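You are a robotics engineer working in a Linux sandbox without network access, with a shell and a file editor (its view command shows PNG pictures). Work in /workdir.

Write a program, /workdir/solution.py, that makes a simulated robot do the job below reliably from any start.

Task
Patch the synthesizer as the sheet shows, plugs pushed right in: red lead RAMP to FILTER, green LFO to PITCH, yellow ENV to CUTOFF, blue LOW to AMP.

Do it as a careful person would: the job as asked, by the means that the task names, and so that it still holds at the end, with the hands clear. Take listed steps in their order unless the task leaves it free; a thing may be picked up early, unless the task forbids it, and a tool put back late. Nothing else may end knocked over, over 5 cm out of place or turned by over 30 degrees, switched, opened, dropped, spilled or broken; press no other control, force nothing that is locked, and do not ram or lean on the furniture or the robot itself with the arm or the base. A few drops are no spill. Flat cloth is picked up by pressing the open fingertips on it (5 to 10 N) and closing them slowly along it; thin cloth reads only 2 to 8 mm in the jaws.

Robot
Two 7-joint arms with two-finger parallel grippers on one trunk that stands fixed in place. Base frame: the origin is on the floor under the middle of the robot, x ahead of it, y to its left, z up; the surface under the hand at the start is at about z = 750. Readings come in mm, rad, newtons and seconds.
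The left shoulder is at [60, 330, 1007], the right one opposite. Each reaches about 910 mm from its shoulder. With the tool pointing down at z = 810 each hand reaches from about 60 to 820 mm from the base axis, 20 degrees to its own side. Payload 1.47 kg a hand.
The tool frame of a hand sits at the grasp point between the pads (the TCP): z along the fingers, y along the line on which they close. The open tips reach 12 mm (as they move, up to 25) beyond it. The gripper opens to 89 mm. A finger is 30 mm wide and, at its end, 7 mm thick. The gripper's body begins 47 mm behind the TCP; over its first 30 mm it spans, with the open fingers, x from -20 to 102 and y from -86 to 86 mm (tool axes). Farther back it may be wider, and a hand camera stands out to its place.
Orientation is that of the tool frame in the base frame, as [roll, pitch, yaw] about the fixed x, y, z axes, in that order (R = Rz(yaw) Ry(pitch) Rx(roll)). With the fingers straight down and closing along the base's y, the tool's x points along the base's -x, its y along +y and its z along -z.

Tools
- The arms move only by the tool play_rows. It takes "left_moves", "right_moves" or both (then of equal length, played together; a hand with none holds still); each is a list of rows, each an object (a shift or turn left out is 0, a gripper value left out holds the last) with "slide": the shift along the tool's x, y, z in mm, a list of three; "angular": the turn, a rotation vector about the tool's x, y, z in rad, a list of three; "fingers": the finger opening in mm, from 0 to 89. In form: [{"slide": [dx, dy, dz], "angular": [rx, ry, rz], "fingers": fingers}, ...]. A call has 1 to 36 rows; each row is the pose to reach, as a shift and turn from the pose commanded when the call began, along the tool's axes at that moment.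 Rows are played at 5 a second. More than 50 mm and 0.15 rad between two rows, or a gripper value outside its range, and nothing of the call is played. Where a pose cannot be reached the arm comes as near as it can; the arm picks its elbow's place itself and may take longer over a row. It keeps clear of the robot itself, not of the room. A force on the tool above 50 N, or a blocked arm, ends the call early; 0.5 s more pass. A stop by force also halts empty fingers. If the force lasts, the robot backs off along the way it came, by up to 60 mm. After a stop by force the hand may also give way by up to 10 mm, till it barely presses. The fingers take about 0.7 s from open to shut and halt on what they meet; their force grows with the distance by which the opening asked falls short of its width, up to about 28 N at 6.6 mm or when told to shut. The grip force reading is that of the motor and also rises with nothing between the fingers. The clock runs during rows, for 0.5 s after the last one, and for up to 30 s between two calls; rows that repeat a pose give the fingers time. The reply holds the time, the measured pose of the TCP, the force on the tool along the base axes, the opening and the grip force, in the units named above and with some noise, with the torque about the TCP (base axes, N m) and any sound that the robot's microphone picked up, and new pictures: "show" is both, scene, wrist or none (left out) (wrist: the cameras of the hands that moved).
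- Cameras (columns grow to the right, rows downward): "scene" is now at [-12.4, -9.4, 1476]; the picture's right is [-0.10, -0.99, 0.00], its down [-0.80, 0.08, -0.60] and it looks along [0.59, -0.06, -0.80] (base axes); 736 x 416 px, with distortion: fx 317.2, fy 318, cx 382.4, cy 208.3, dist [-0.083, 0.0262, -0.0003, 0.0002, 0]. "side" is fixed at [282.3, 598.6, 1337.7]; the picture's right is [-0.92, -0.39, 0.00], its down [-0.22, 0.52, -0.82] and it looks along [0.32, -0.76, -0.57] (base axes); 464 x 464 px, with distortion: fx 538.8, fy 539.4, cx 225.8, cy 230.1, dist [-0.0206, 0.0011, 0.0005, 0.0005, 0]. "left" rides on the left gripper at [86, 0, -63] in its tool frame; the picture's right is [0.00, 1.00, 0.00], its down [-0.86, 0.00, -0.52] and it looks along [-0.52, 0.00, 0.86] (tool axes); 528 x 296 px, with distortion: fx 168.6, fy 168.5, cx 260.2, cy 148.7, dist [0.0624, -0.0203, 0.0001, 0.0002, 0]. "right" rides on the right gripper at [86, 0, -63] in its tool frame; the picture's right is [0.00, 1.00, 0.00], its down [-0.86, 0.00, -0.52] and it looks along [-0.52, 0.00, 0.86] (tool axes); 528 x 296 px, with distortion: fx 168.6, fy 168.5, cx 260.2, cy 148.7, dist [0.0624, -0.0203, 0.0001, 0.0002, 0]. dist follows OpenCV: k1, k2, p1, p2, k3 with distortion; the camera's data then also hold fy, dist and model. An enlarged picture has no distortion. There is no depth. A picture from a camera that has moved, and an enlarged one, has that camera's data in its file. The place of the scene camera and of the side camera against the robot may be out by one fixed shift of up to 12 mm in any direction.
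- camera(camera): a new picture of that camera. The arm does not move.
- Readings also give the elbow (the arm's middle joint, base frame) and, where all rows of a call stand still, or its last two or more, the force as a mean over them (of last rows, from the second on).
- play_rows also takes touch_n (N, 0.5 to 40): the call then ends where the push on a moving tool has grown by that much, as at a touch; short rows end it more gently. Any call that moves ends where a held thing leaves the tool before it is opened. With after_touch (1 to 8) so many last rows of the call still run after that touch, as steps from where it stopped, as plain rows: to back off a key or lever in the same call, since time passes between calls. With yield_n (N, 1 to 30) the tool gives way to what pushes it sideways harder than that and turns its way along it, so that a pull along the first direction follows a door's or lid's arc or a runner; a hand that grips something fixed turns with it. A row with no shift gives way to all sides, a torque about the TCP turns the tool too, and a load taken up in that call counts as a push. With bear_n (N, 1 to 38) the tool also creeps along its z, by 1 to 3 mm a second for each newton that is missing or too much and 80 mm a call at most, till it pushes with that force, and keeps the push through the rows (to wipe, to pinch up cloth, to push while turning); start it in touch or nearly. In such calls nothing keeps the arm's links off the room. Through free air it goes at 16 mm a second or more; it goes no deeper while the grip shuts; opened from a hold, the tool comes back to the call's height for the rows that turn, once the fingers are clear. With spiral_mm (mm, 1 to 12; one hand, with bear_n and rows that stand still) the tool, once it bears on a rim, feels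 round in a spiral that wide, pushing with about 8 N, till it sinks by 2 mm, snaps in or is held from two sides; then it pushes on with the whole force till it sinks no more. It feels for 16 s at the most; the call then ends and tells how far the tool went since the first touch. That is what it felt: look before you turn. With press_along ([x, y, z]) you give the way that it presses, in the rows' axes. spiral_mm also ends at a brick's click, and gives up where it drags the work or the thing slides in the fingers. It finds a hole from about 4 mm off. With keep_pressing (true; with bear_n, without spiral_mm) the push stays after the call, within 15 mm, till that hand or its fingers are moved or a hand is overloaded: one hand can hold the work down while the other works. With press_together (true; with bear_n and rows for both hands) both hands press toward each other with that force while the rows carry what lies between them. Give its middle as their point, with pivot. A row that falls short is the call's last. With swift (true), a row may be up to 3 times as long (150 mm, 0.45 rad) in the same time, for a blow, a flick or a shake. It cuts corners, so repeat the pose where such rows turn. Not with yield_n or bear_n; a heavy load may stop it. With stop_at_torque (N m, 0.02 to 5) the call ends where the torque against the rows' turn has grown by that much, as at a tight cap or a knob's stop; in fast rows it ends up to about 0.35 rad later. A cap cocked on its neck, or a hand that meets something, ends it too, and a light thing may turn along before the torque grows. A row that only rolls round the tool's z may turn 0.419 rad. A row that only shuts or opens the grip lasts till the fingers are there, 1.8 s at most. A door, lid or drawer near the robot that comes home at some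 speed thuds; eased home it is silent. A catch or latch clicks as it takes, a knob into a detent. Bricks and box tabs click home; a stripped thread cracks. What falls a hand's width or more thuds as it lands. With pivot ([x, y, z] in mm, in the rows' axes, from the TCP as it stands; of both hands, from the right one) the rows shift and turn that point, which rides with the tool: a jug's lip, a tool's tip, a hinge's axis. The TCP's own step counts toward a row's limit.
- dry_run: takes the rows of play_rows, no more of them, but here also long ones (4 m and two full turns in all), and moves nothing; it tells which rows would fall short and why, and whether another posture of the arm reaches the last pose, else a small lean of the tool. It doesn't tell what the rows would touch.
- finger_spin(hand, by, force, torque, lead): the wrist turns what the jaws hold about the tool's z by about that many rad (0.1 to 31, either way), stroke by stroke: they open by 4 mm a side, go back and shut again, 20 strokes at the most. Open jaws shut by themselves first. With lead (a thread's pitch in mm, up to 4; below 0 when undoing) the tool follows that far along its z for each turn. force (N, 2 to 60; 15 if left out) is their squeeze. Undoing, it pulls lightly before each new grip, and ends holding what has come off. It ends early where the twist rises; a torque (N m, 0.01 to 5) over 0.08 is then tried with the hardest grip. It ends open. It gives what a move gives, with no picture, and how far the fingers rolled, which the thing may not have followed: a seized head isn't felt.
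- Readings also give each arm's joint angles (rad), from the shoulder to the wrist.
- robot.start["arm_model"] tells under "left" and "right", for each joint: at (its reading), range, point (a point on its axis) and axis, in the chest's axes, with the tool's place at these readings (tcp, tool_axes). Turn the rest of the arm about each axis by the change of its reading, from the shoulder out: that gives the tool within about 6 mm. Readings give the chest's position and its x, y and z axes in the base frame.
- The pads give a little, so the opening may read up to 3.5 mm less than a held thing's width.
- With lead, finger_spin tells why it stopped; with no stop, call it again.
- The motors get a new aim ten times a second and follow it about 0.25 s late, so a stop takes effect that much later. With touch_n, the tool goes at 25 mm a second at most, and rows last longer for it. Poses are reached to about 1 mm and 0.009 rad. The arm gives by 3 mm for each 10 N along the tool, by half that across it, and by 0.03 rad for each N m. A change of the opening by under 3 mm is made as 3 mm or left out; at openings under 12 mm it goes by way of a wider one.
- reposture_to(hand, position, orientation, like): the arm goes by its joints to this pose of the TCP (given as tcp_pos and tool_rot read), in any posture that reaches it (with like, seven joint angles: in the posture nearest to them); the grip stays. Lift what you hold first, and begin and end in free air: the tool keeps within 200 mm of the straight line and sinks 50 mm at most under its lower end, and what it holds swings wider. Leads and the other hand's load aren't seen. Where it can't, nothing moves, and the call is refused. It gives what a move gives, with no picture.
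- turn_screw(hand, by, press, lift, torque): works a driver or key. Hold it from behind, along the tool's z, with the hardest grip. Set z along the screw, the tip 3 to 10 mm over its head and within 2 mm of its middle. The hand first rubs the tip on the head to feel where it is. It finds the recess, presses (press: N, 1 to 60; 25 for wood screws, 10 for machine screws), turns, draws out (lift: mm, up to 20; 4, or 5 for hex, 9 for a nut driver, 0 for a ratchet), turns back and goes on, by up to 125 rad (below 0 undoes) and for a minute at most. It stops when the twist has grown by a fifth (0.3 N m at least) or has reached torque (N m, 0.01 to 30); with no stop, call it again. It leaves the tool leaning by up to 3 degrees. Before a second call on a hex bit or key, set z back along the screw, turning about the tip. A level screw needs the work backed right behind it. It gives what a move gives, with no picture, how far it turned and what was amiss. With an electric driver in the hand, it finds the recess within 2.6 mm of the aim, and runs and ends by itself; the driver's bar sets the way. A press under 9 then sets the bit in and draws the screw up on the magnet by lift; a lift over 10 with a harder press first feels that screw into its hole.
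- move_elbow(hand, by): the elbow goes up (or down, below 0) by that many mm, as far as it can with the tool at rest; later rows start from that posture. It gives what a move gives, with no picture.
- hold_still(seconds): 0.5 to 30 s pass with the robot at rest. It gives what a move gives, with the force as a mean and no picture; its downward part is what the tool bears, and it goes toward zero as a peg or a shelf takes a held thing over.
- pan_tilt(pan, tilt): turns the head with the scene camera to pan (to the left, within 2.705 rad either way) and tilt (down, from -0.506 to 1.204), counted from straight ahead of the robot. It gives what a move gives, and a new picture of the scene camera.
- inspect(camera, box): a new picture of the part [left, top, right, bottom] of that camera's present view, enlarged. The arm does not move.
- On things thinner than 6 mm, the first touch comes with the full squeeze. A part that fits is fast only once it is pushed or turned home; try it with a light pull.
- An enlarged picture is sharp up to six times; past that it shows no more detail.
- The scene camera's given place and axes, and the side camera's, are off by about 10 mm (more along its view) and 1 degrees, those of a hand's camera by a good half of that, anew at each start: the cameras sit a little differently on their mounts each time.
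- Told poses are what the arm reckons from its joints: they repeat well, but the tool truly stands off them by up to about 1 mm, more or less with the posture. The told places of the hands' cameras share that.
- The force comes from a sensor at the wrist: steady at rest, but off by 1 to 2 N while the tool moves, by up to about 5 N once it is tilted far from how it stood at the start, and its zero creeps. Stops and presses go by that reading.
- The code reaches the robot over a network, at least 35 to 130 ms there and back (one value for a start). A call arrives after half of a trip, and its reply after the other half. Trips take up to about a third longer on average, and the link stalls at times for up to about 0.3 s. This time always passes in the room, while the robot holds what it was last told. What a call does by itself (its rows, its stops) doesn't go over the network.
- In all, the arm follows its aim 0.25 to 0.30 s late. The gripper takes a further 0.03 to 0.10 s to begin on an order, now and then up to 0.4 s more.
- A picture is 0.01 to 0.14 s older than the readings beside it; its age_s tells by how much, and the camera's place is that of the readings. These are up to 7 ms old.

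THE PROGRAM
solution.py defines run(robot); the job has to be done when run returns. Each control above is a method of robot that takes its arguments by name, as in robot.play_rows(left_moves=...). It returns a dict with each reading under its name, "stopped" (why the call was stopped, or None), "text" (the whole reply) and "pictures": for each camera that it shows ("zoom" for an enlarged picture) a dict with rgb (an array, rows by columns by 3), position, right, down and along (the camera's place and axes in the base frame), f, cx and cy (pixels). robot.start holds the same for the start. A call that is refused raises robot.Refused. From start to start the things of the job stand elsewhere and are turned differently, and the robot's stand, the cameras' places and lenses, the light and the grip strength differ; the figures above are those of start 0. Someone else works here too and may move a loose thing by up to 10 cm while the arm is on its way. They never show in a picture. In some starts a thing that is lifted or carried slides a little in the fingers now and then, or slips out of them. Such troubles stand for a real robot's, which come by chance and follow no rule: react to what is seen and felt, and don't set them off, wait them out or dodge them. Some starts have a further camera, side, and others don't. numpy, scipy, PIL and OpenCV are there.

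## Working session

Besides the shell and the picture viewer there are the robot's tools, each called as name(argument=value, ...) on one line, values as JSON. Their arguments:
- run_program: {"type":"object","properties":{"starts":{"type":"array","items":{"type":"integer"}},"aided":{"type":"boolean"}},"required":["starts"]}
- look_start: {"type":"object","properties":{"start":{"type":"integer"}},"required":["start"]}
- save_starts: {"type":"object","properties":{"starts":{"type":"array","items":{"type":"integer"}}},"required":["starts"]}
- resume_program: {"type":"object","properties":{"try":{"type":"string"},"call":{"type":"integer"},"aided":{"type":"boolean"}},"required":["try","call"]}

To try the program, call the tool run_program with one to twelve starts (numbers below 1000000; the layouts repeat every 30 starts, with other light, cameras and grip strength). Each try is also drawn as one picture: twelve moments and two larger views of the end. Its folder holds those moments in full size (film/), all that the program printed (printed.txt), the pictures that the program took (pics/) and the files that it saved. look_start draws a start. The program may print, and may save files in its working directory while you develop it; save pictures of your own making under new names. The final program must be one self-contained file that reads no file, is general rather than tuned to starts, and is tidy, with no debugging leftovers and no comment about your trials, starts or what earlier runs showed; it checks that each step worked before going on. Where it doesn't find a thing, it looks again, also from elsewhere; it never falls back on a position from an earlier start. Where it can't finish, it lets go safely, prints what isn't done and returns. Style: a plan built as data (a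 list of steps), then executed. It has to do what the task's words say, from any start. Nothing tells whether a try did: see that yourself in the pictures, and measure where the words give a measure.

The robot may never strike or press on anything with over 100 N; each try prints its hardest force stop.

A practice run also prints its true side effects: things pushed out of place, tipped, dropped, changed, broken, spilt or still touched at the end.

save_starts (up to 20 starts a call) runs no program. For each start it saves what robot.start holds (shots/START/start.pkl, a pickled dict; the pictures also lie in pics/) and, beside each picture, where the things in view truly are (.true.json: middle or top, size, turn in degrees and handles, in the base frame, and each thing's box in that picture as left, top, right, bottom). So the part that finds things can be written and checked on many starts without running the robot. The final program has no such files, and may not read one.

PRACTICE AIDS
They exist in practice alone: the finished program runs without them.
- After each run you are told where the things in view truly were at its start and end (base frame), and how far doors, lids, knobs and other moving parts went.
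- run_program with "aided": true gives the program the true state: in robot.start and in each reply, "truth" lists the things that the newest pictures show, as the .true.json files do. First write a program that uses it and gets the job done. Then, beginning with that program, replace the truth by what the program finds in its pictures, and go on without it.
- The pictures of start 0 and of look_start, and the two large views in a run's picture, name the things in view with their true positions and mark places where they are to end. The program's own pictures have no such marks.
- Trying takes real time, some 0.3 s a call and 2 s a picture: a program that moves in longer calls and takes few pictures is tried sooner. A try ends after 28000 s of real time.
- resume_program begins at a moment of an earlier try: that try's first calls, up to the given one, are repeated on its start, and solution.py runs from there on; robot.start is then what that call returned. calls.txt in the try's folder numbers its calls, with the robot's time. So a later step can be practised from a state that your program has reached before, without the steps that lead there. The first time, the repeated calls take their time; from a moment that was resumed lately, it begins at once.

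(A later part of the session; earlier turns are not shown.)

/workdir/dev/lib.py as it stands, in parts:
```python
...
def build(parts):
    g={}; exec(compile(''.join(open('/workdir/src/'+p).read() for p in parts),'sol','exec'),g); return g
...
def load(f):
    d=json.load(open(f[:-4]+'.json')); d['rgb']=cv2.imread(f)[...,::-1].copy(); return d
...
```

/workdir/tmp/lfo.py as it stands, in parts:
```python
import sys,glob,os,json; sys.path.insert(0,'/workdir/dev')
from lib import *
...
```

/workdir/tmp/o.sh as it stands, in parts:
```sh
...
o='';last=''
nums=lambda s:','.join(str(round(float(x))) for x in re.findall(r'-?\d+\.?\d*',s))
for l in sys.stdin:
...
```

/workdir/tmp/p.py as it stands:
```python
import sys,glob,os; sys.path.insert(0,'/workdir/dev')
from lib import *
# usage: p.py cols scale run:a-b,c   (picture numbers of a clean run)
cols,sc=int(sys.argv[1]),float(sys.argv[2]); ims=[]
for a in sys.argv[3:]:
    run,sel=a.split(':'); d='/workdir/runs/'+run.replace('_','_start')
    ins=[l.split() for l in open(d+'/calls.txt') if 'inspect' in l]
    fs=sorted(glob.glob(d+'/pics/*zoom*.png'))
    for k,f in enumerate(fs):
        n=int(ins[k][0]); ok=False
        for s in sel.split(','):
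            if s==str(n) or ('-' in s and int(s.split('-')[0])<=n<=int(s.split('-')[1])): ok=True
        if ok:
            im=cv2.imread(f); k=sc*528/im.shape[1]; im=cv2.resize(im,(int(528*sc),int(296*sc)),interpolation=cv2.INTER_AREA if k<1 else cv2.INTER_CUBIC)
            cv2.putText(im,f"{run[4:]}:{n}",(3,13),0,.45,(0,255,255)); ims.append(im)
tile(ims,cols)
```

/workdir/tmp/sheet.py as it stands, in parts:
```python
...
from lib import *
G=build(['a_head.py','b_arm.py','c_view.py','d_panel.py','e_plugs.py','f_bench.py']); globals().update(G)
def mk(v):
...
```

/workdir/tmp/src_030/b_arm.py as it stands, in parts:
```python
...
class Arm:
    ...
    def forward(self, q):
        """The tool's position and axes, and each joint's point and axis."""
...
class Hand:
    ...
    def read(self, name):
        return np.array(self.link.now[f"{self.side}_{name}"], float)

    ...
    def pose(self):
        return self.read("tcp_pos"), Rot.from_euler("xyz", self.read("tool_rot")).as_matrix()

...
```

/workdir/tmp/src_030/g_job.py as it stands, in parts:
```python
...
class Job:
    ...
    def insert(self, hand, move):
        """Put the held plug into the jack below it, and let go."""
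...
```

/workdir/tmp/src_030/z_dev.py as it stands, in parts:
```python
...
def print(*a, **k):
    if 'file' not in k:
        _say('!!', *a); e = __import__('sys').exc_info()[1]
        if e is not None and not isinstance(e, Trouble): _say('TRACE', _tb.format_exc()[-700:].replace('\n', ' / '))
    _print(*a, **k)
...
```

View /workdir/tmp/m0.png

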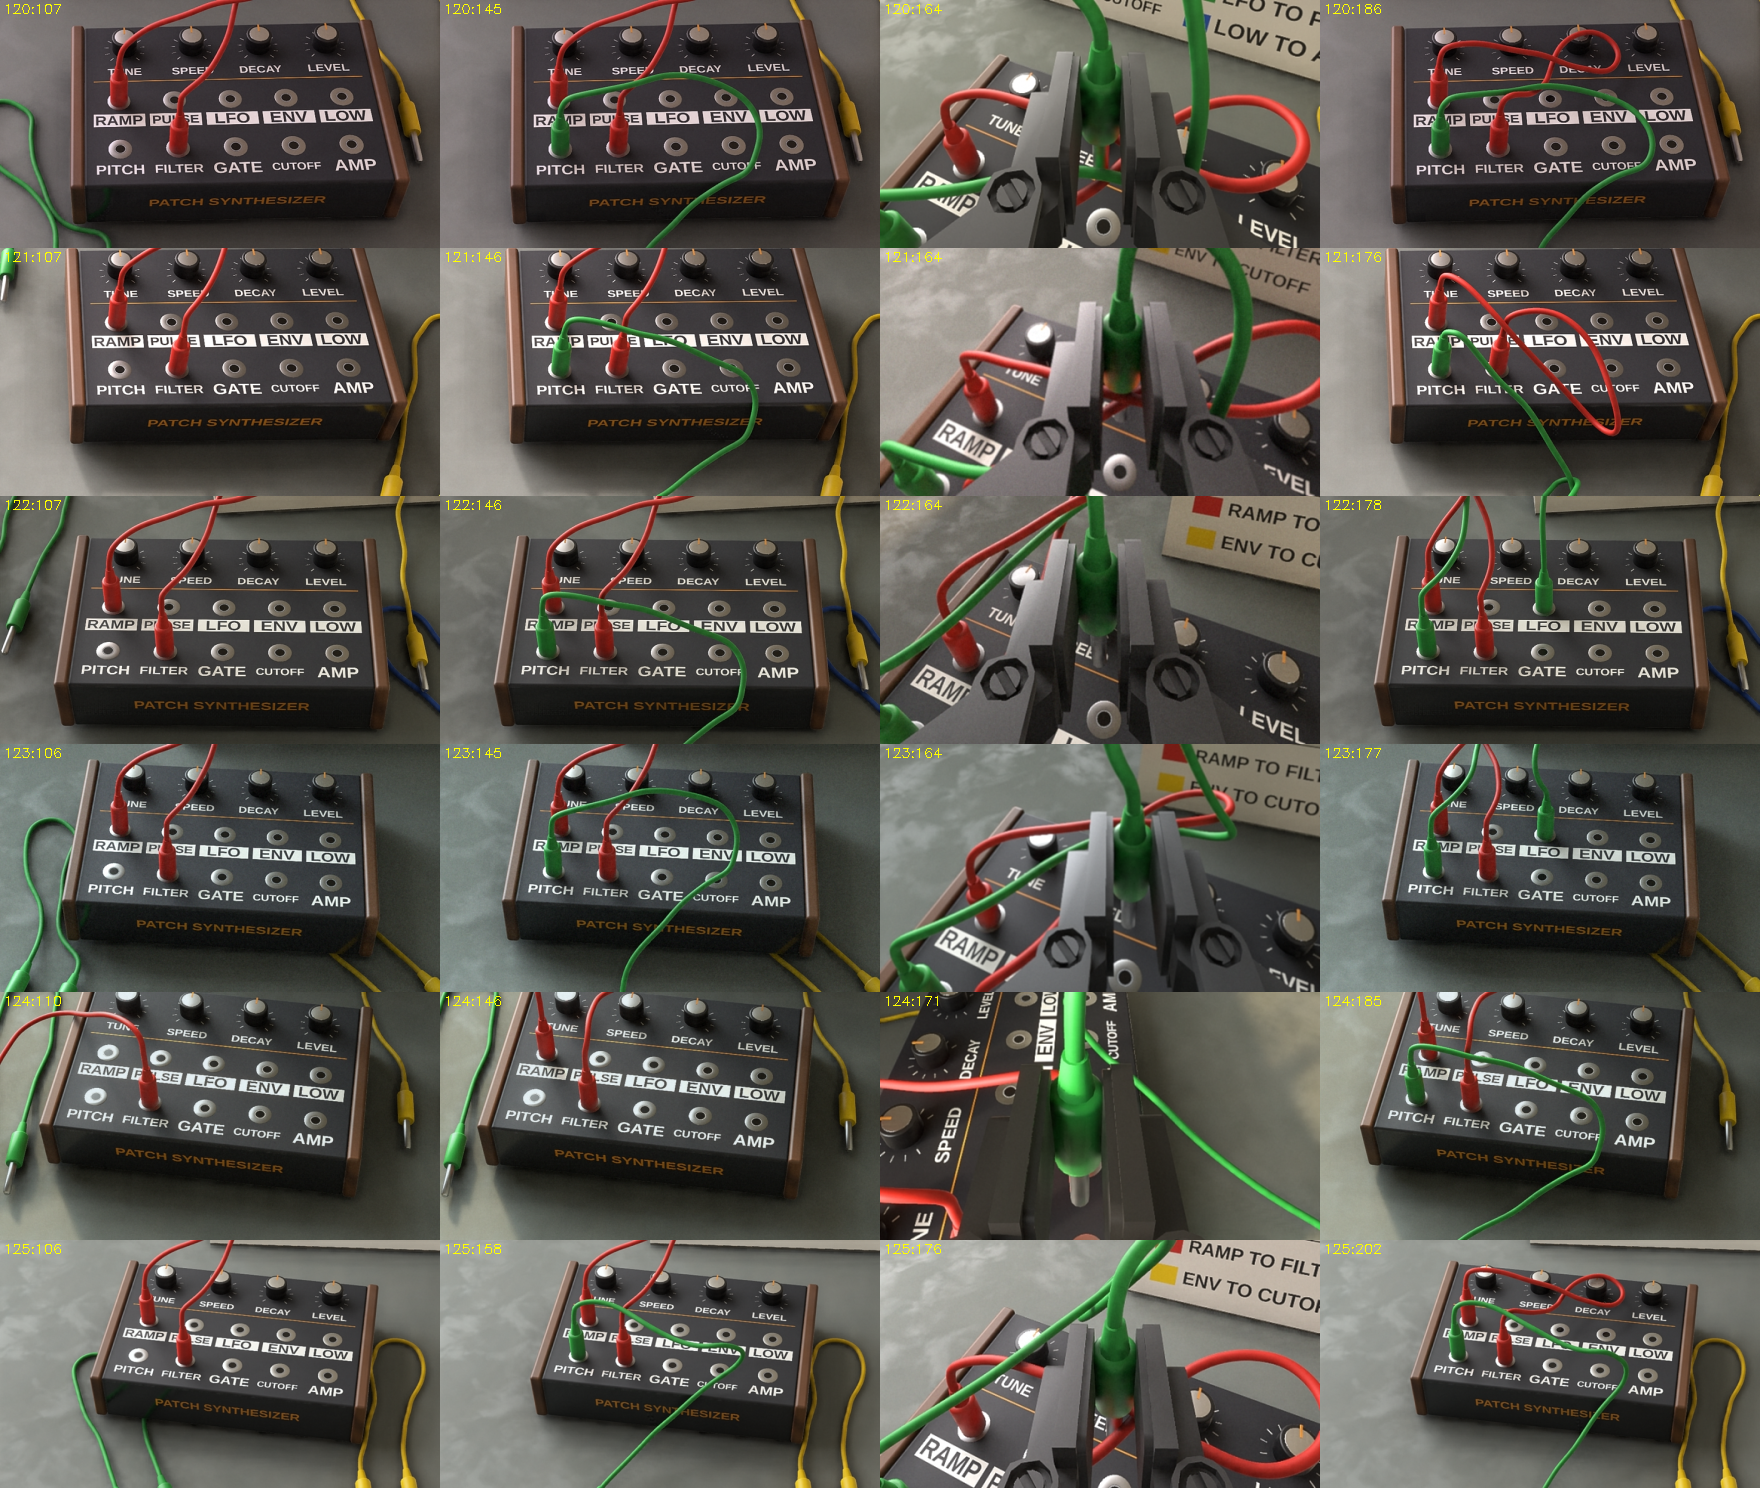

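View /workdir/tmp/m.png

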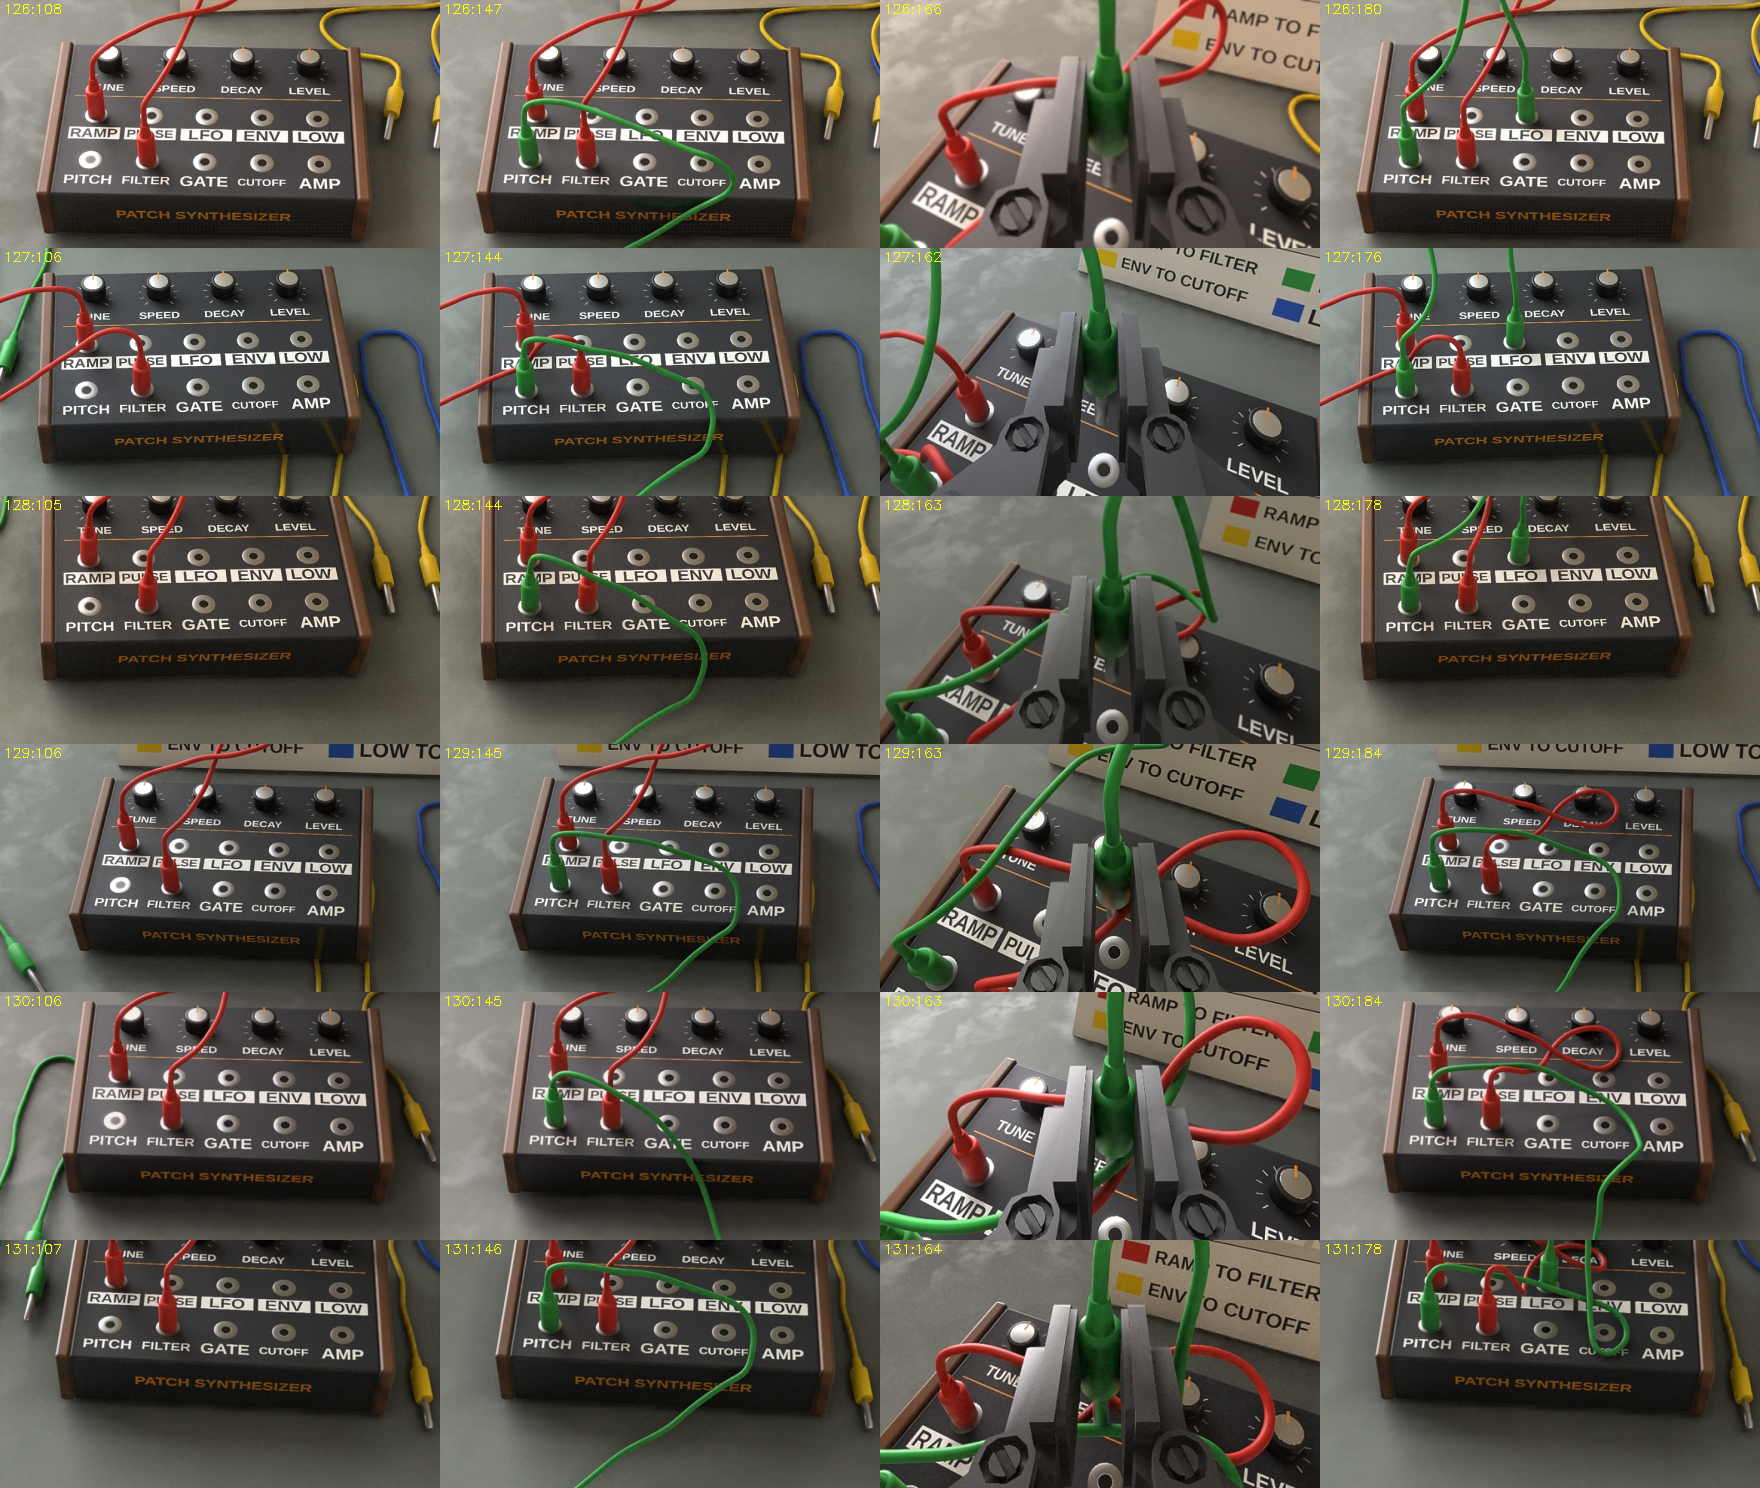

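```bash
cd /workdir && for d in runs/02[2-9]_start*; do [ -f $d/out.txt ] || continue; r=$(basename $d | sed 's/_start/_/'); echo -n "$r: "; tmp/o.sh $r | grep -E "^[0-9]+ (FILTER|RAMP|LFO)" | sed -E 's/\([^)]*\)//g; s/ t[0-9X]+//; s/ sw [0-9]+ [0-9.]+//g; s/ h//; s/ lay//; s/^[0-9]+ //; s/ +/ /g' | cut -c1-60 | tr '\n' ';' | cut -c1-230; echo; done 2>&1 | grep -v '^$' | tail -60
```

```text
022_11: FILTER l L9 az-83 ok;RAMP l L9 az-82 ok;LFO l L9 az22 ok;
022_13: FILTER l L9 az-98 ok;RAMP l L9 0.0, 28, 3.5 az-90 ok;LFO | 173 sought [293.6 -29.3 756.9] err [119.5 -42.2 68.9] ;LFO | 206 sought [300. -29.6 757.1] err [125.7 -41.9 71.1] t;LFO | 221 sought [322.2 -14.9 757. ] err [-121.4 -20.1 
022_18: FILTER l L9 CAUGHT tip 10.7 [ 4.2 6.2 -11.8] az-90 [81 7] op;RAMP l L9 az-83 J? R put | 118 the RAMP jack is not where it;RAMP l L9 R az-83 ok;LFO l L9 az22 J? put | 234 the LFO jack is not where it was;LFO l L9 az23 J? put | 264 
022_21: FILTER l L3 az23 J? put | 68 the FILTER jack is not where it;FILTER r L9 az-37 [107 d bears again, or is held from two si;FILTER r L9 az53 ok;RAMP l L21 0.0, 28, 3.5 R az-82 ok;LFO l L9 az23 ok;
022_23: FILTER l L9 az-82 ok;RAMP l L9 az-67 ok;LFO l L9 az23 ok;
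022_24: FILTER l L9 az-90 ok;RAMP | 75 no grasp | 85 the fingers missed the cord;RAMP | 91 no grasp | 94 pinch [ 487.9 -213. 757.4] 65 None |;RAMP | 99 no grasp | 102 pinch [ 487.7 -212.9 757.4] 85 None;RAMP | 107 no grasp | 110 pinch [ 4
022_3: FILTER l L9 az-83 ok;RAMP l L9 az-83 ok;LFO l L9 az23 J? CORD ok;
022_4: FILTER l L9 az-90 ok;RAMP l L9 az-82 ok;LFO l L15 az23 ok;
022_5: FILTER l L9 az-75 ok;RAMP l L9 R az-45 ok;LFO l L9 az23 ok;
022_6: FILTER l L9 az-90 ok;RAMP l L9 az-83 ok;LFO l L9 az23 ok;
022_7: FILTER l L15 az-90 [75 bears again, or is held from two side;FILTER l L21 | 110 * 271.8 carry reposture_to l [376.8, 23.7;FILTER r L9 R az53 J? R put | 149 the FILTER jack is not whe;FILTER r L9 R az53 J? R put | 188 the FILTER ja
022_9: FILTER l L9 az-90 ok;RAMP l L9 az-83 ok;LFO l L21 az53NO put | 189 the green plug did not snap into ;LFO l L9 az23 [218 the tool passed its limit at 50 N (the re;
025_1: FILTER l L9 az-98 ok;RAMP l L9 az-82 [98: 841.5 NO] [103: 845.9 NO] R put | 112 t;RAMP r L9 az-53 ok;LFO l L9 az22 ok;
025_10: FILTER l L9 az-90 sw17 0.67 R put | 68 the red plugas turned;FILTER r L15 az-30 ok;RAMP r L15 az-22 ok;LFO | 195 FORCED | 202 * 455.0 unplug play_rows l [531.7, 88;LFO l L9 az23 J? CORD ok;
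025_12: FILTER l L9 az-97 ok;RAMP r L9 az-45 [99: 845.6 NO] sw11 0.92 ok;LFO | 151 FORCED | 158 * 339.7 unplug play_rows l [515.7, 41;LFO l L21 az30 CORD ok;
025_13: FILTER l L9 az-98 ok;RAMP r L9 az-45 ok;LFO r L21 R az60 [213: 835.3 NO] [218: 833.7 NO] put | 226 t;LFO l L9 az23 CORD ok;
025_15: FILTER l L9 az-82 J? put | 67 the FILTER jack is not where i;FILTER l L15 0.0, 20, 6.0 az-90 J? ok;RAMP l L9 az-83 J? R put | 136 the RAMP jack is not where it;RAMP l L9 az-53 J? [165: 835.4 NO] ok;LFO l L9 az23 J? CORD ok;
025_18: FILTER l L9 CAUGHT tip True az-83 ok;RAMP l L9 az-82 ok;LFO l L9 az22 ok;
025_2: FILTER l L9 az-82 ok;RAMP | 75 FORCED | 82 * 176.8 unplug play_rows l [563.1, 87.;RAMP l L9 az-82 ok;LFO l L9 az22 CORD ok;
025_21: FILTER l L3 az30 ok;RAMP l L9 az-83 ok;LFO | 145 FORCED | 152 * 328.3 unplug play_rows l [602.9, 13;LFO l L9 az22 ok;
025_24: FILTER l L9 az-97 ok;RAMP r L-25 0.0, 20, 6.0 RELOC put;RAMP r L9 az-60 J? put | 125 the RAMP jack is not where it w;RAMP l L9 R az-90 ok;LFO l L9 az15 ok;
025_5: FILTER l L9 az-83 ok;RAMP l L9 az-83 J? CORD ok;LFO l L9 az22 [186: 842.3 NO] [191: 843.6 NO] put | 200 the ;LFO l L21 az60 ok;
025_7: FILTER l L15 az-90 ok;RAMP | 75 FORCED | 82 * 175.4 unplug play_rows l [522.6, 40.;RAMP r L9 az-45 ok;LFO l L9 az22 [246: 849.5 NO] put | 255 the green plug did n;LFO l L21 az52 ok;
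025_8: FILTER l L9 az-97 ok;RAMP | 75 FORCED | 82 * 173.9 unplug play_rows l [484.3, -11;RAMP l L15 az-83 sw8 0.58 [132: 843.0 NO] ok;LFO l L9 az22 CORD ok | 211 * 488.5 take_stock reposture_to ;
027_33: FILTER l L9 az-83 ok;RAMP l L9 az-82 ok;LFO l L9 az23 ok;
027_34: FILTER l L9 az-97 ok;RAMP l L9 az-82 ok;LFO l L21 az45 J? J? J? CORD ok;
027_35: FILTER l L9 az-83 ok;RAMP l L9 az-82 ok;LFO l L9 az23 ok;
027_36: FILTER l L9 az-90 ok;RAMP l L9 az-75 ok;LFO l L9 az22 ok;
027_38: FILTER l L9 az-98 ok;RAMP l L9 az-90 ok;LFO l L9 az23 ok;
027_40: FILTER l L9 az-90 ok;RAMP r L9 az-45 ok R R R;LFO l L9 az23 CORD [172: 828.5 NO] put | 181 the green plug ;LFO | 200 pinch [564.2 -26.2 805.1] 0 , array);LFO | 209 no grasp | 216 * 477.5 unplug play_rows l [513.7, ;LFO l L21 az45 
027_49: FILTER l L9 az-90 ok;RAMP l L9 az-83 ok;LFO l L9 az23 ok;
027_51: FILTER l L3 az23 J? J? J? put | 71 the FILTER jack is not wh;FILTER l L9 az-83 ok;RAMP l L9 R az-82 ok;LFO l L9 az23 ok;
027_52: FILTER l L9 az-98 ok;RAMP r L9 az-23 ok;LFO l L15 az23 ok;
027_54: FILTER l L9 az-98 ok;RAMP r L-25 RELOC put;RAMP r L9 az-45 ok;LFO l L9 az22 ok;
027_55: FILTER l L3 az30 ok;RAMP l L15 az-82 ok;LFO l L9 az23 ok;
027_56: FILTER l L15 az-98 ok;RAMP r L9 az-23 ok R;LFO l L21 az45 ok;
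028_41: FILTER l L9 az-82 ok;RAMP l L9 az-82 ok;LFO l L9 az23 [169 e on the tool passed its limit at 50 N (t;
028_44: FILTER l L9 az-90 ok;RAMP l L9 az-83 ok;LFO l L9 az22 ok;
028_46: FILTER l L3 az22 ok;RAMP r L9 az-45 ok R;LFO l L9 az23 ok;
028_50: FILTER l L9 az-98 ok;RAMP r L9 az-22 ok;LFO l L9 az22 J? J? J? CORD [176: 834.3 NO] [181: 832.8 NO] ;LFO | 206 pinch [531.2 -40.8 806.8] 0 , array);LFO r L21 az68 ok;
028_53: FILTER l L9 az-90 ok;RAMP l L9 az-83 ok;LFO | 150 theand's camera does not show the plug wher;LFO l L9 az23 ok;
028_57: FILTER l L9 az-97 ok;RAMP l L9 az-23 ok;LFO l L9 az23 J? J? J? CORD ok;
028_58: FILTER l L9 az-90 ok;RAMP r L9 az-45 ok;LFO l L9 az15 J? J? J? CORD [512: 832.3 NO] [517: 828.9 NO] ;LFO | 535 pinch [544.5 -10.2 805.8] 0 None;LFO r L21 az52 ok;
028_59: FILTER l L9 az-82 ok;RAMP l L9 az-82 ok;LFO l L9 az22 ok;
028_60: FILTER l L9 az-98 ok;RAMP l L9 az-90 ok;LFO l L9 az23 [173: 831.3 NO] [178: 830.2 NO] put | 187 the ;LFO l L21 az30 CORD ok;
028_77: FILTER l L9 az-82 ok;RAMP l L9 az-83 ok;LFO l L9 az23 ok;
028_81: FILTER l L3 az23 sw9 0.92 ok;RAMP l L9 az-83 ok;LFO l L9 az22 ok;
028_99: FILTER l L9 az-90 ok;RAMP l L9 az-83 ok;LFO l L15 az22 ok;
029_111: FILTER l L3 az30 ok;RAMP l L9 az-83 ok;LFO l L9 az23 ok;
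029_118: FILTER l L9 az-90 ok;RAMP l L9 az-82 ok;LFO l L9 az23 ok;
029_88: FILTER l L9 az-90 sw11 0.93 ok;RAMP l L9 az-75 ok;LFO l L9 az23 ok;
```

```bash
cd /workdir && cat dev/lib.py | head -60; grep -n "carry" runs/028_start60/calls.log | sed -n 1,12p | cut -c1-220; ls shots | head -40
```

```text
import sys,json,glob,pickle,cv2,numpy as np,time
np.set_printoptions(precision=2,suppress=True,linewidth=200)
def build(parts):
    g={}; exec(compile(''.join(open('/workdir/src/'+p).read() for p in parts),'sol','exec'),g); return g
class Cam:
    def __init__(s,name): s.name=name; s.fix=np.zeros(6); s.doubt=np.array([10,10,30,.0175,.0175,.0175])*(1 if name=='scene' else .6)
def load(f):
    d=json.load(open(f[:-4]+'.json')); d['rgb']=cv2.imread(f)[...,::-1].copy(); return d
def draw(G,im,view,plug,col=(255,255,255),k=1):
    s=G['Silhouette'].__new__(G['Silhouette']); s.view=view
    side,back=s.bearings(plug); along,radius,angle=G['OUTLINE'].T[:,:,None]
    P=plug.shoulder+along*plug.tail+radius*(np.cos(angle)*side+np.sin(angle)*back)
    for p in view.project(np.vstack([P,plug.shoulder-30*plug.tail])): cv2.circle(im,tuple(int(round(c)) for c in ((p+.5)*k-.5)*8),6,col,-1,cv2.LINE_AA,3)
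def tile(ims,cols,out='/workdir/tmp/m.png'):
    rows=[]
    for i in range(0,len(ims),cols):
        r=ims[i:i+cols];H=max(m.shape[0] for m in r)
        rows.append(np.hstack([np.pad(m,((0,H-m.shape[0]),(0,0),(0,0))) for m in r]))
    W=max(r.shape[1] for r in rows)
    cv2.imwrite(out,np.vstack([np.pad(r,((0,0),(0,W-r.shape[1]),(0,0))) for r in rows]))
def views(run):
    run='/workdir/runs/'+run.replace('_','_start'); V=pickle.load(open(run+'/views.pkl','rb')); F=sorted(glob.glob(run+'/pics/*_zoom.png'),key=lambda f:int(f.split('/')[-1].split('_')[0]))
    for v,f in zip(V,F[-len(V):] if len(F)>len(V)+1 else F): v['file']=f
    return [v for v in V if 'file' in v]
59:59 114.2 carry reposture_to l [480.3, -25.0, 925.5] F[4.7, 1.8, -0.4] op 14.0 28.1 q[ 0.2  0.4  0.1  2.1  1.6  1.3 -2.5]    
60:60 115.0 carry play_rows l [479.9, -25.1, 925.8] F[4.8, 1.9, -0.1] op 14.0 28.3 q[ 0.2  0.4  0.1  2.1  1.6  1.3 -2.5]    
91:91 185.6 carry reposture_to l [493.0, -22.3, 1058.8] F[2.5, 1.4, -0.5] op 13.6 28.0 q[ 0.5  0.1 -0.   1.9  0.8  1.1 -0.9]    
92:92 188.2 carry reposture_to l [524.3, 20.0, 926.4] F[4.5, 1.9, 0.0] op 13.6 27.7 q[ 0.4  0.4 -0.2  2.1  1.7  1.4 -2.5]    
93:93 189.0 carry play_rows l [524.1, 20.0, 926.6] F[4.5, 2.0, 0.1] op 13.6 28.0 q[ 0.4  0.4 -0.2  2.1  1.7  1.4 -2.5]    
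131:131 287.1 carry reposture_to l [482.2, 17.7, 926.1] F[4.9, 1.6, -0.1] op 14.0 28.4 q[ 0.1  0.4  0.1  2.1  1.4  1.5 -2.5]    
132:132 287.9 carry play_rows l [482.0, 17.6, 926.0] F[4.9, 1.5, -0.2] op 14.0 27.5 q[ 0.1  0.4  0.1  2.1  1.4  1.5 -2.5]    
163:163 368.3 carry reposture_to l [458.1, 130.2, 987.9] F[-1.5, -2.1, 0.5] op 14.0 28.0 q[ 1.   0.1 -0.2  2.  -0.7  1.5  0.8]    
164:164 370.8 carry reposture_to l [506.2, -99.2, 925.3] F[-0.8, -1.1, 2.0] op 14.0 28.3 q[ 1.2  0.7 -0.   1.7 -1.5  1.4  2.4]    
165:165 371.6 carry play_rows l [506.2, -99.0, 925.6] F[-0.8, -1.1, 2.0] op 14.0 28.1 q[ 1.2  0.7 -0.   1.7 -1.5  1.4  2.4]    
207:207 464.8 carry reposture_to l [530.3, -80.4, 1070.8] F[-0.7, 0.6, -0.2] op 13.6 27.5 q[ 0.7  0.4  0.   1.3 -0.1  1.2  1.9]    
208:208 466.7 carry reposture_to l [506.0, -102.0, 930.0] F[-1.9, -1.3, 1.5] op 13.6 27.7 q[ 1.2  0.7 -0.1  1.6 -1.2  1.4  2.2]    
0
1
10
11
12
13
14
15
16
17
18
19
2
20
21
22
23
24
25
26
27
28
29
3
4
5
6
7
8
9
```

```bash
cd /workdir && python3 tmp/p.py 4 0.8 030_127:61-176
```

```text
(no output)
```

View /workdir/tmp/m.png

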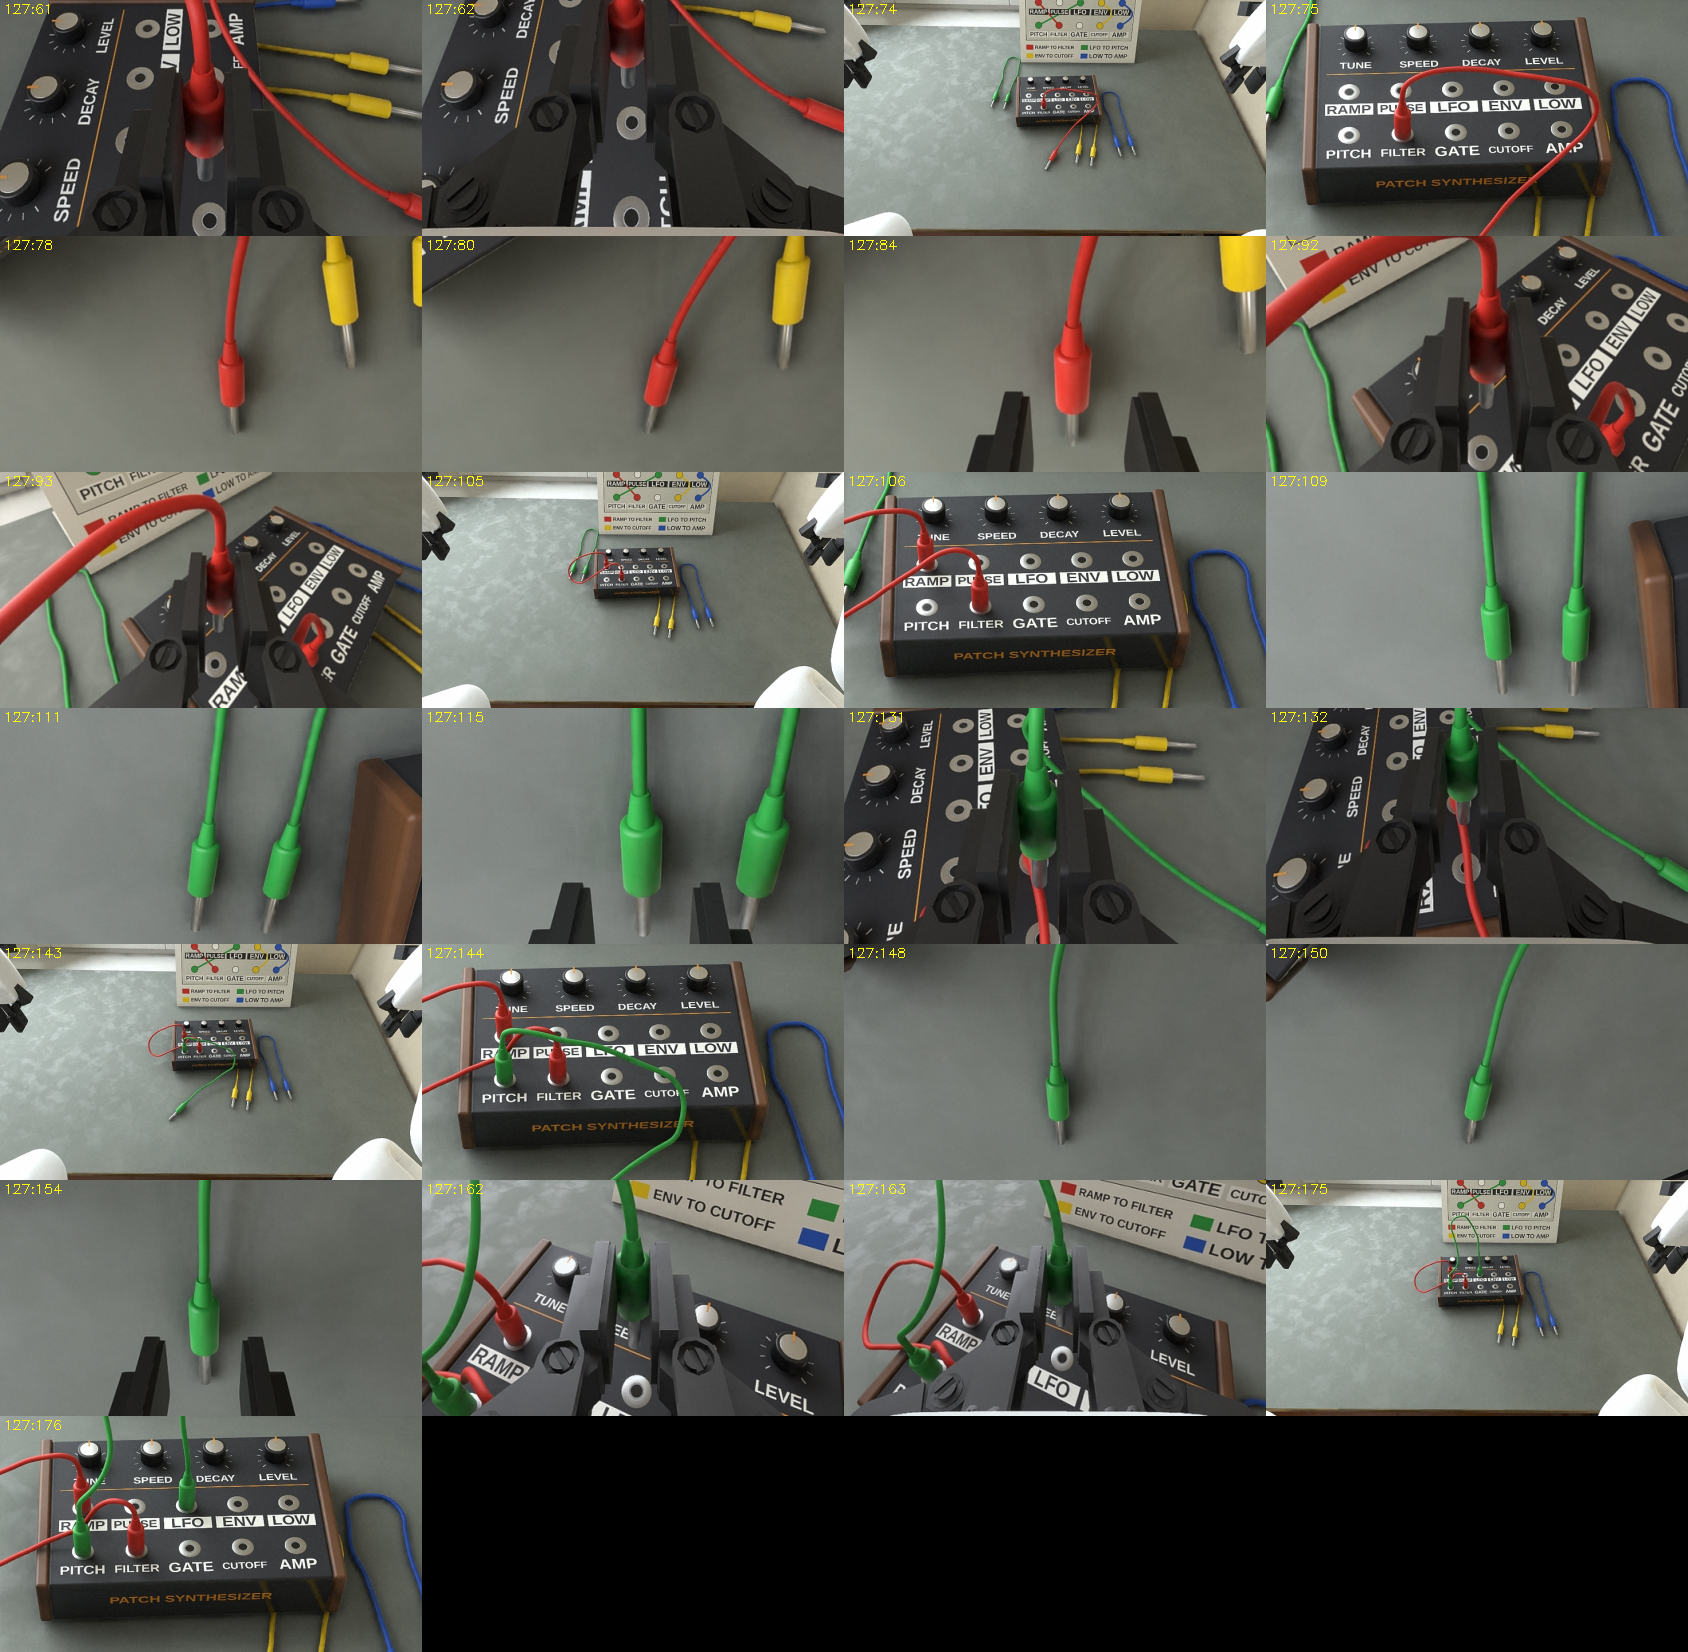

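```bash
cd /workdir && cat > tmp/path.py <<'E'
import sys,re,glob,pickle; sys.path.insert(0,'/workdir/dev')
from lib import *
G=build(['a_head.py','b_arm.py'])
st=pickle.load(open('/workdir/shots/0/start.pkl','rb'))
arms={'l':G['Arm'](st,'left'),'r':G['Arm'](st,'right')}
np.set_printoptions(precision=0,suppress=True,linewidth=220)
def ref(arm,q,p):
    for _ in range(6):
        P,R,pts,ax=arm.forward(q); J=np.cross(ax[0],P[0]-pts[0]).T
        q=q+np.linalg.pinv(J)@(p-P[0])
    return q
for d in sorted(glob.glob('/workdir/runs/02[789]_start*')):
    out=open(d+'/out.txt').read().split('\n')
    i=[k for k,l in enumerate(out) if '==  green '+sys.argv[1] in l or '==  yellow '+sys.argv[1] in l or '==  blue '+sys.argv[1] in l]
    if not i: continue
    n0=int(out[i[0]][1:].split()[0])
    pan=[l for l in out[:i[0]] if 'survey' in l][-1]; pose=np.array(re.findall(r'-?\d+\.?\d*',pan.split('survey')[1])[:3],float)
    cord='CORD' in ' '.join(l for l in out[i[0]:i[0]+22] if 'hold' in l)[:90]
    L=[l for l in open(d+'/calls.log') if int(l.split()[0])>n0]
    k=[j for j,l in enumerate(L) if ' carry reposture' in l]
    if not k or k[0]>25: continue
    j=k[0]; seq=[L[j-1]]
    while ' carry reposture' in L[j]: seq.append(L[j]); j+=1
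    Q=[]
    for l in seq:
        s=l.split()[4]; p=np.array(re.findall(r'-?\d+\.?\d*',l.split('[')[1].split(']')[0]),float); q=np.array(re.findall(r'-?\d+\.?\d*',l.split('q[')[1].split(']')[0]),float)
        Q.append(ref(arms[s],q,p))
    qs=np.vstack([np.linspace(a,b,20) for a,b in zip(Q,Q[1:])])
    P=arms[s].forward(qs)[0]; Rz=G['turn'](np.array([0,0,pose[2]/57.3]))
    P=(P-[pose[0],pose[1],806])@Rz
    dd=np.linalg.norm(P-P[-1],axis=1)
    pts=[P[np.argmin(abs(dd-r))] for r in (200,120,70,30,0)]
    print(d[-11:].replace('_start',' ').replace('s/','').rjust(7),'CORD' if cord else '    ',s,len(Q)-1,'zmax',int(P[:,2].max()),*[str(p).replace('.','') for p in [P[0]]+pts])
E
python3 tmp/path.py LFO
```

```text
 027 33      l 2 zmax 275 [-154   62   82] [ 21 116 265] [-91  88 126] [  1  43 160] [ -8  19 139] [-19  -8 121]
 027 34 CORD l 2 zmax 156 [-191   78   85] [-191   78   85] [-112   44  107] [-76  18 124] [-32 -25 148] [-16 -16 124]
 027 35      l 2 zmax 311 [-164   48   84] [-89   2 311] [-126   35  162] [-31  20 177] [-23   9 149] [-19  -8 119]
 027 36      l 2 zmax 283 [-206   92   79] [-195   88   94] [-68  36 219] [-42  28 178] [-26  11 145] [-18  -8 120]
 027 38      l 2 zmax 252 [-210   87   80] [-196   75   93] [-53 -23 234] [-35  -8 185] [-23  -3 147] [-19  -8 120]
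 027 40 CORD l 2 zmax 262 [-192   85   79] [-192   85   79] [ -9  74 207] [ -8  46 163] [-12  18 138] [-18  -8 120]
 027 49      l 2 zmax 165 [-186   79   84] [-186   79   84] [-137    2  141] [-80 -12 149] [-46  -8 135] [-19  -8 121]
 027 51      l 2 zmax 210 [-140   53   85] [-140   53   85] [-108   73  101] [-18  27 182] [-17  10 144] [-19  -8 121]
 027 52      l 2 zmax 246 [-209   92   80] [-186   97   95] [-39  59 218] [-26  33 181] [-20   8 146] [-20  -8 123]
 027 54      l 2 zmax 277 [-153   79   85] [-153   79   85] [-12  22 238] [-10  12 184] [-13   2 147] [-19  -8 121]
 027 55      l 2 zmax 321 [-177   75   83] [ -9  27 311] [-90  76 169] [ -7   7 191] [-12  -1 150] [-18  -7 119]
 027 56      l 2 zmax 278 [-201  119   81] [-165  118  107] [-17  49 227] [-13  24 185] [-13  -1 146] [-16 -16 125]
 028 41      l 2 zmax 306 [-165   89   85] [-54 155 229] [ -2  98 182] [ -5  57 157] [-10  25 139] [-19  -8 120]
 028 44      l 2 zmax 283 [-208   97   79] [-186  104  113] [-31  84 190] [-21  49 162] [-18  22 142] [-19  -8 120]
 028 46      l 2 zmax 232 [-197  124   80] [-195   -9  214] [-120  -10  178] [-76  -9 155] [-46  -8 137] [-19  -8 120]
 028 50 CORD l 2 zmax 210 [-204   88   80] [-170  118   88] [-18  89 191] [-15  47 164] [-16  13 138] [-18  -8 121]
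 028 57 CORD l 2 zmax 212 [-229  100   79] [-194   88  107] [-95  44 201] [-56  30 168] [-30   9 140] [-18  -8 121]
 028 58 CORD l 2 zmax 284 [-178   17   81] [-16  -9 284] [-141    0  110] [ -7  -7 187] [ -8  -4 145] [-20  -5 119]
 028 59      l 2 zmax 269 [-172   74   84] [-172   74   84] [-61  44 223] [-36  36 176] [-23  12 140] [-20  -9 120]
 028 60      l 2 zmax 181 [-174   78   81] [-105  170  130] [-14 106 159] [-11  50 142] [-14  21 132] [-19  -8 119]
 028 77      l 2 zmax 205 [-252  147   77] [-181   97  107] [-130   34  148] [-65 -26 168] [-39 -13 142] [-19  -8 120]
 028 81      l 2 zmax 332 [-142   54   87] [-77  82 290] [-33  60 222] [-20  30 177] [-17  11 150] [-19  -8 121]
 028 99      l 2 zmax 343 [-177   70   84] [-63  39 309] [-27  27 230] [-21  17 184] [-19   5 152] [-20  -9 121]
 29 111      l 2 zmax 253 [-154   62   85] [-95  90 253] [-50  81 200] [-25  43 161] [-19  14 138] [-18  -8 120]
 29 118      l 2 zmax 284 [-168   99   81] [-148  -19  275] [-92  -8 214] [-62  -3 177] [-37  -3 146] [-18  -8 119]
 029 88      l 2 zmax 233 [-165   60   81] [-165   60   81] [-127   47  109] [-40 -24 186] [-28 -14 151] [-19  -8 120]
```

```bash
cd /workdir && cat dev/mock.py; cat dev/mk.sh; cat tmp/sub.py; nproc
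```

```text
import os; os.environ['OMP_NUM_THREADS']='1'; os.environ['OPENBLAS_NUM_THREADS']='1'
import sys; sys.path.insert(0,'/workdir/dev')
from lib import *
PARTS=['a_head.py','b_arm.py','c_view.py','d_panel.py','e_plugs.py','f_bench.py','g_job.py']
def trial(n):
    G=build(PARTS); globals().update({k:v for k,v in G.items() if k!='run'})
    S=pickle.load(open(f'/workdir/shots/{n}/start.pkl','rb'))
    T=[t for f in glob.glob(f'/workdir/shots/{n}/pics/*.true.json') for t in json.load(open(f))['things']]
    sy=[t for t in T if t['name']=='patch synthesizer']
    if not sy: return f'{n} no synth'
    pose=np.array([*sy[0]['centre'][:2],(sy[0]['yaw']+90)*DEG]); loose={}
    for c in COLOURS:
        ts={tuple(t['centre']):t for t in T if t['name']==c+' plug'}.values()
        loose[c]=[Plug(np.array([*t['centre'][:2],757.])-6.5*heading((t['yaw']-90)*DEG),heading((t['yaw']-90)*DEG)) for t in ts]
        if not loose[c]: loose[c]=[Plug(np.array([pose[0]-60,pose[1]+(230 if c in('red','green') else -230)+k,757.]),heading(0)) for k in (0,42)]
    out=[f'== {n} {pose*[1,1,57]}']
    class Robot:
        class Refused(Exception): pass
        def __init__(s):
            s.start=S; s.arm={h:Arm(S,h) for h in SIDES}; s.q={h:np.array(S[h+'_joint angles']) for h in SIDES}; s.op={h:89 for h in SIDES}
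        def reply(s,**k):
            r=dict(stopped=None,**k)
            for h in SIDES:
                p,R,_,_=s.arm[h].forward(s.q[h]); r.update({h+'_tcp_pos':p[0],h+'_tool_rot':Rot.from_matrix(R[0]).as_euler('xyz'),h+'_joint angles':s.q[h],h+'_opening':s.op[h]})
            return r
        def reposture_to(s,hand,position,orientation,like):
            s.n=getattr(s,'n',0)+1
            d=np.abs(np.array(like)-s.q[hand]).max()
            s.q[hand]=np.array(like); out[-1]+=f' ~{d:.1f}'; return s.reply()
        def play_rows(s,left_moves=None,right_moves=None,**k):
            h='left' if left_moves else 'right'; p,R,_,_=s.arm[h].forward(s.q[h]); rows=left_moves or right_moves; assert len(rows)<=36
            for r in rows:
                if 'fingers' in r: s.op[h]=r['fingers'] or 14
            for r in rows[::-4][::-1]:
                if 'slide' in r:
                    q,ok=s.arm[h].solve(p+R[0]@r['slide'],R@turn(r.get('angular',[0,0,0])),s.q[h][None],8)
                    if ok[0]: s.q[h]=q[0]
                    else: out[-1]+=' SHORT'; break
            r=s.reply(**({'heard':'snap pop'} if k.get('touch_n',0)>20 else {}))
            if k.get('touch_n') and len(rows)>1 and r[h+'_tcp_pos'][2]<p[0][2] and s.op[h]==14 and r[h+'_tcp_pos'][2]<790: r['stopped']='touch'
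            return r
    def calibrate(j):
        j.bench.panel.pose=pose; j.bench.edge,j.bench.wall=pose[:2]-(335,540); j.ready=True; j.bench.sheet=(np.array([max(pose[0]+185,max(p.shoulder[0] for ps in loose.values() for p in ps)+60),pose[1]-150,750]),turn([0,27*DEG,0])); j.bench.loose=loose
    def survey(j):
        for h in j.hands: j.park(h)
        j.bench.cords={c:cKDTree(np.vstack([np.empty((0,2))]+[spine(p,np.arange(-30,200,8))[:,:2] for p in ps])) for c,ps in loose.items()}
    Job.calibrate,Job.survey=calibrate,survey; Job.find_hole=lambda j,h,p,r:(h.slide(p,r),1); Job.aim=lambda j,h,m:j.refusals.append((m.jack,UP)) or pose_for(h.held,j.bench.socket(m.jack),h.pose[1][:,1]); Camera.look=lambda *a:None
    G['Silhouette']=lambda *a:None; G['spot_plugs']=lambda *a:[]; G['measure_plug']=lambda s,g,b:g[0]
    def hook(name,after):
        f=getattr(Job,name)
        def g(j,*a): r=f(j,*a); after(j,r,*a); return r
        setattr(Job,name,g)
    def grasped(j,g,*a): j.g=g
    def picked(j,r,_,m): g=j.g; out.append(f'  {m.jack:6} {g.hand.side[0]} {g.plug.shoulder[:2].round()} {azimuth_of(g.plug.tail)/DEG:.0f} lean {g.grip.lean/DEG:.0f} {g.grip[3:] if g.grip[3:]!=(28,6) else ""}{"" if g.grip.start==5 else g.grip.start} c{g.cost:.1f}{"" if g.direct else " RELOC"}')
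    def laid(j,tip,h,m):
        e=loose[m.colour][0]; loose[m.colour]=[Plug(e.shoulder+25*e.tail,e.tail)]; out[-1]+=f' lay {(azimuth_of(e.tail)-pose[2])/DEG:.0f}'
    def carried(j,r,h,*a): out[-1]+=f' az {(azimuth_of(h.pose[1][:,2])-pose[2])/DEG:.0f}'
    pd=Job.put_down
    def put(j,h,m):
        c=m.colour; held=h.held; pd(j,h,m); h.held=held; p=h.plug; h.held=None; loose[c]=[Plug(np.array([*p.shoulder[:2],757]),p.tail)]+loose[c]
    Job.put_down=put
    done=set()
    def inserted(j,r,h,m):
        if os.environ.get('U') and not m.tied and m.colour not in done: done.add(m.colour); loose[m.colour]=[]
    hook('insert',inserted); hook('unplug',lambda j,h,m:out.append(f'  UNPLUG {m.jack} {h.side[0]} {h.pose[0].round()}'))
    hook('best_grasp',grasped); hook('pick_up',picked); hook('lay_out',laid); hook('carry',carried)
    G['print']=lambda s:out.append('  !! '+s)
    t=time.time(); G['run'](Robot()); out[-1]+=f' {time.time()-t:.0f}s'
    return '\n'.join(out)
if __name__=='__main__':
    from multiprocessing import Pool
    with Pool(2) as p:
        for r in p.imap(trial,[int(a) for a in sys.argv[1:]]): print(r,flush=True)
#!/bin/bash
cd /workdir; cat src/a_head.py src/b_arm.py src/c_view.py src/d_panel.py src/e_plugs.py src/f_bench.py src/g_job.py "$@" > solution.py; python3 -m py_compile solution.py; wc -l solution.py
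def sub(f,a,b):
    f='/workdir/src/'+f; s=open(f).read(); assert s.count(a)==1,(f,a,s.count(a)); open(f,'w').write(s.replace(a,b))
2
```

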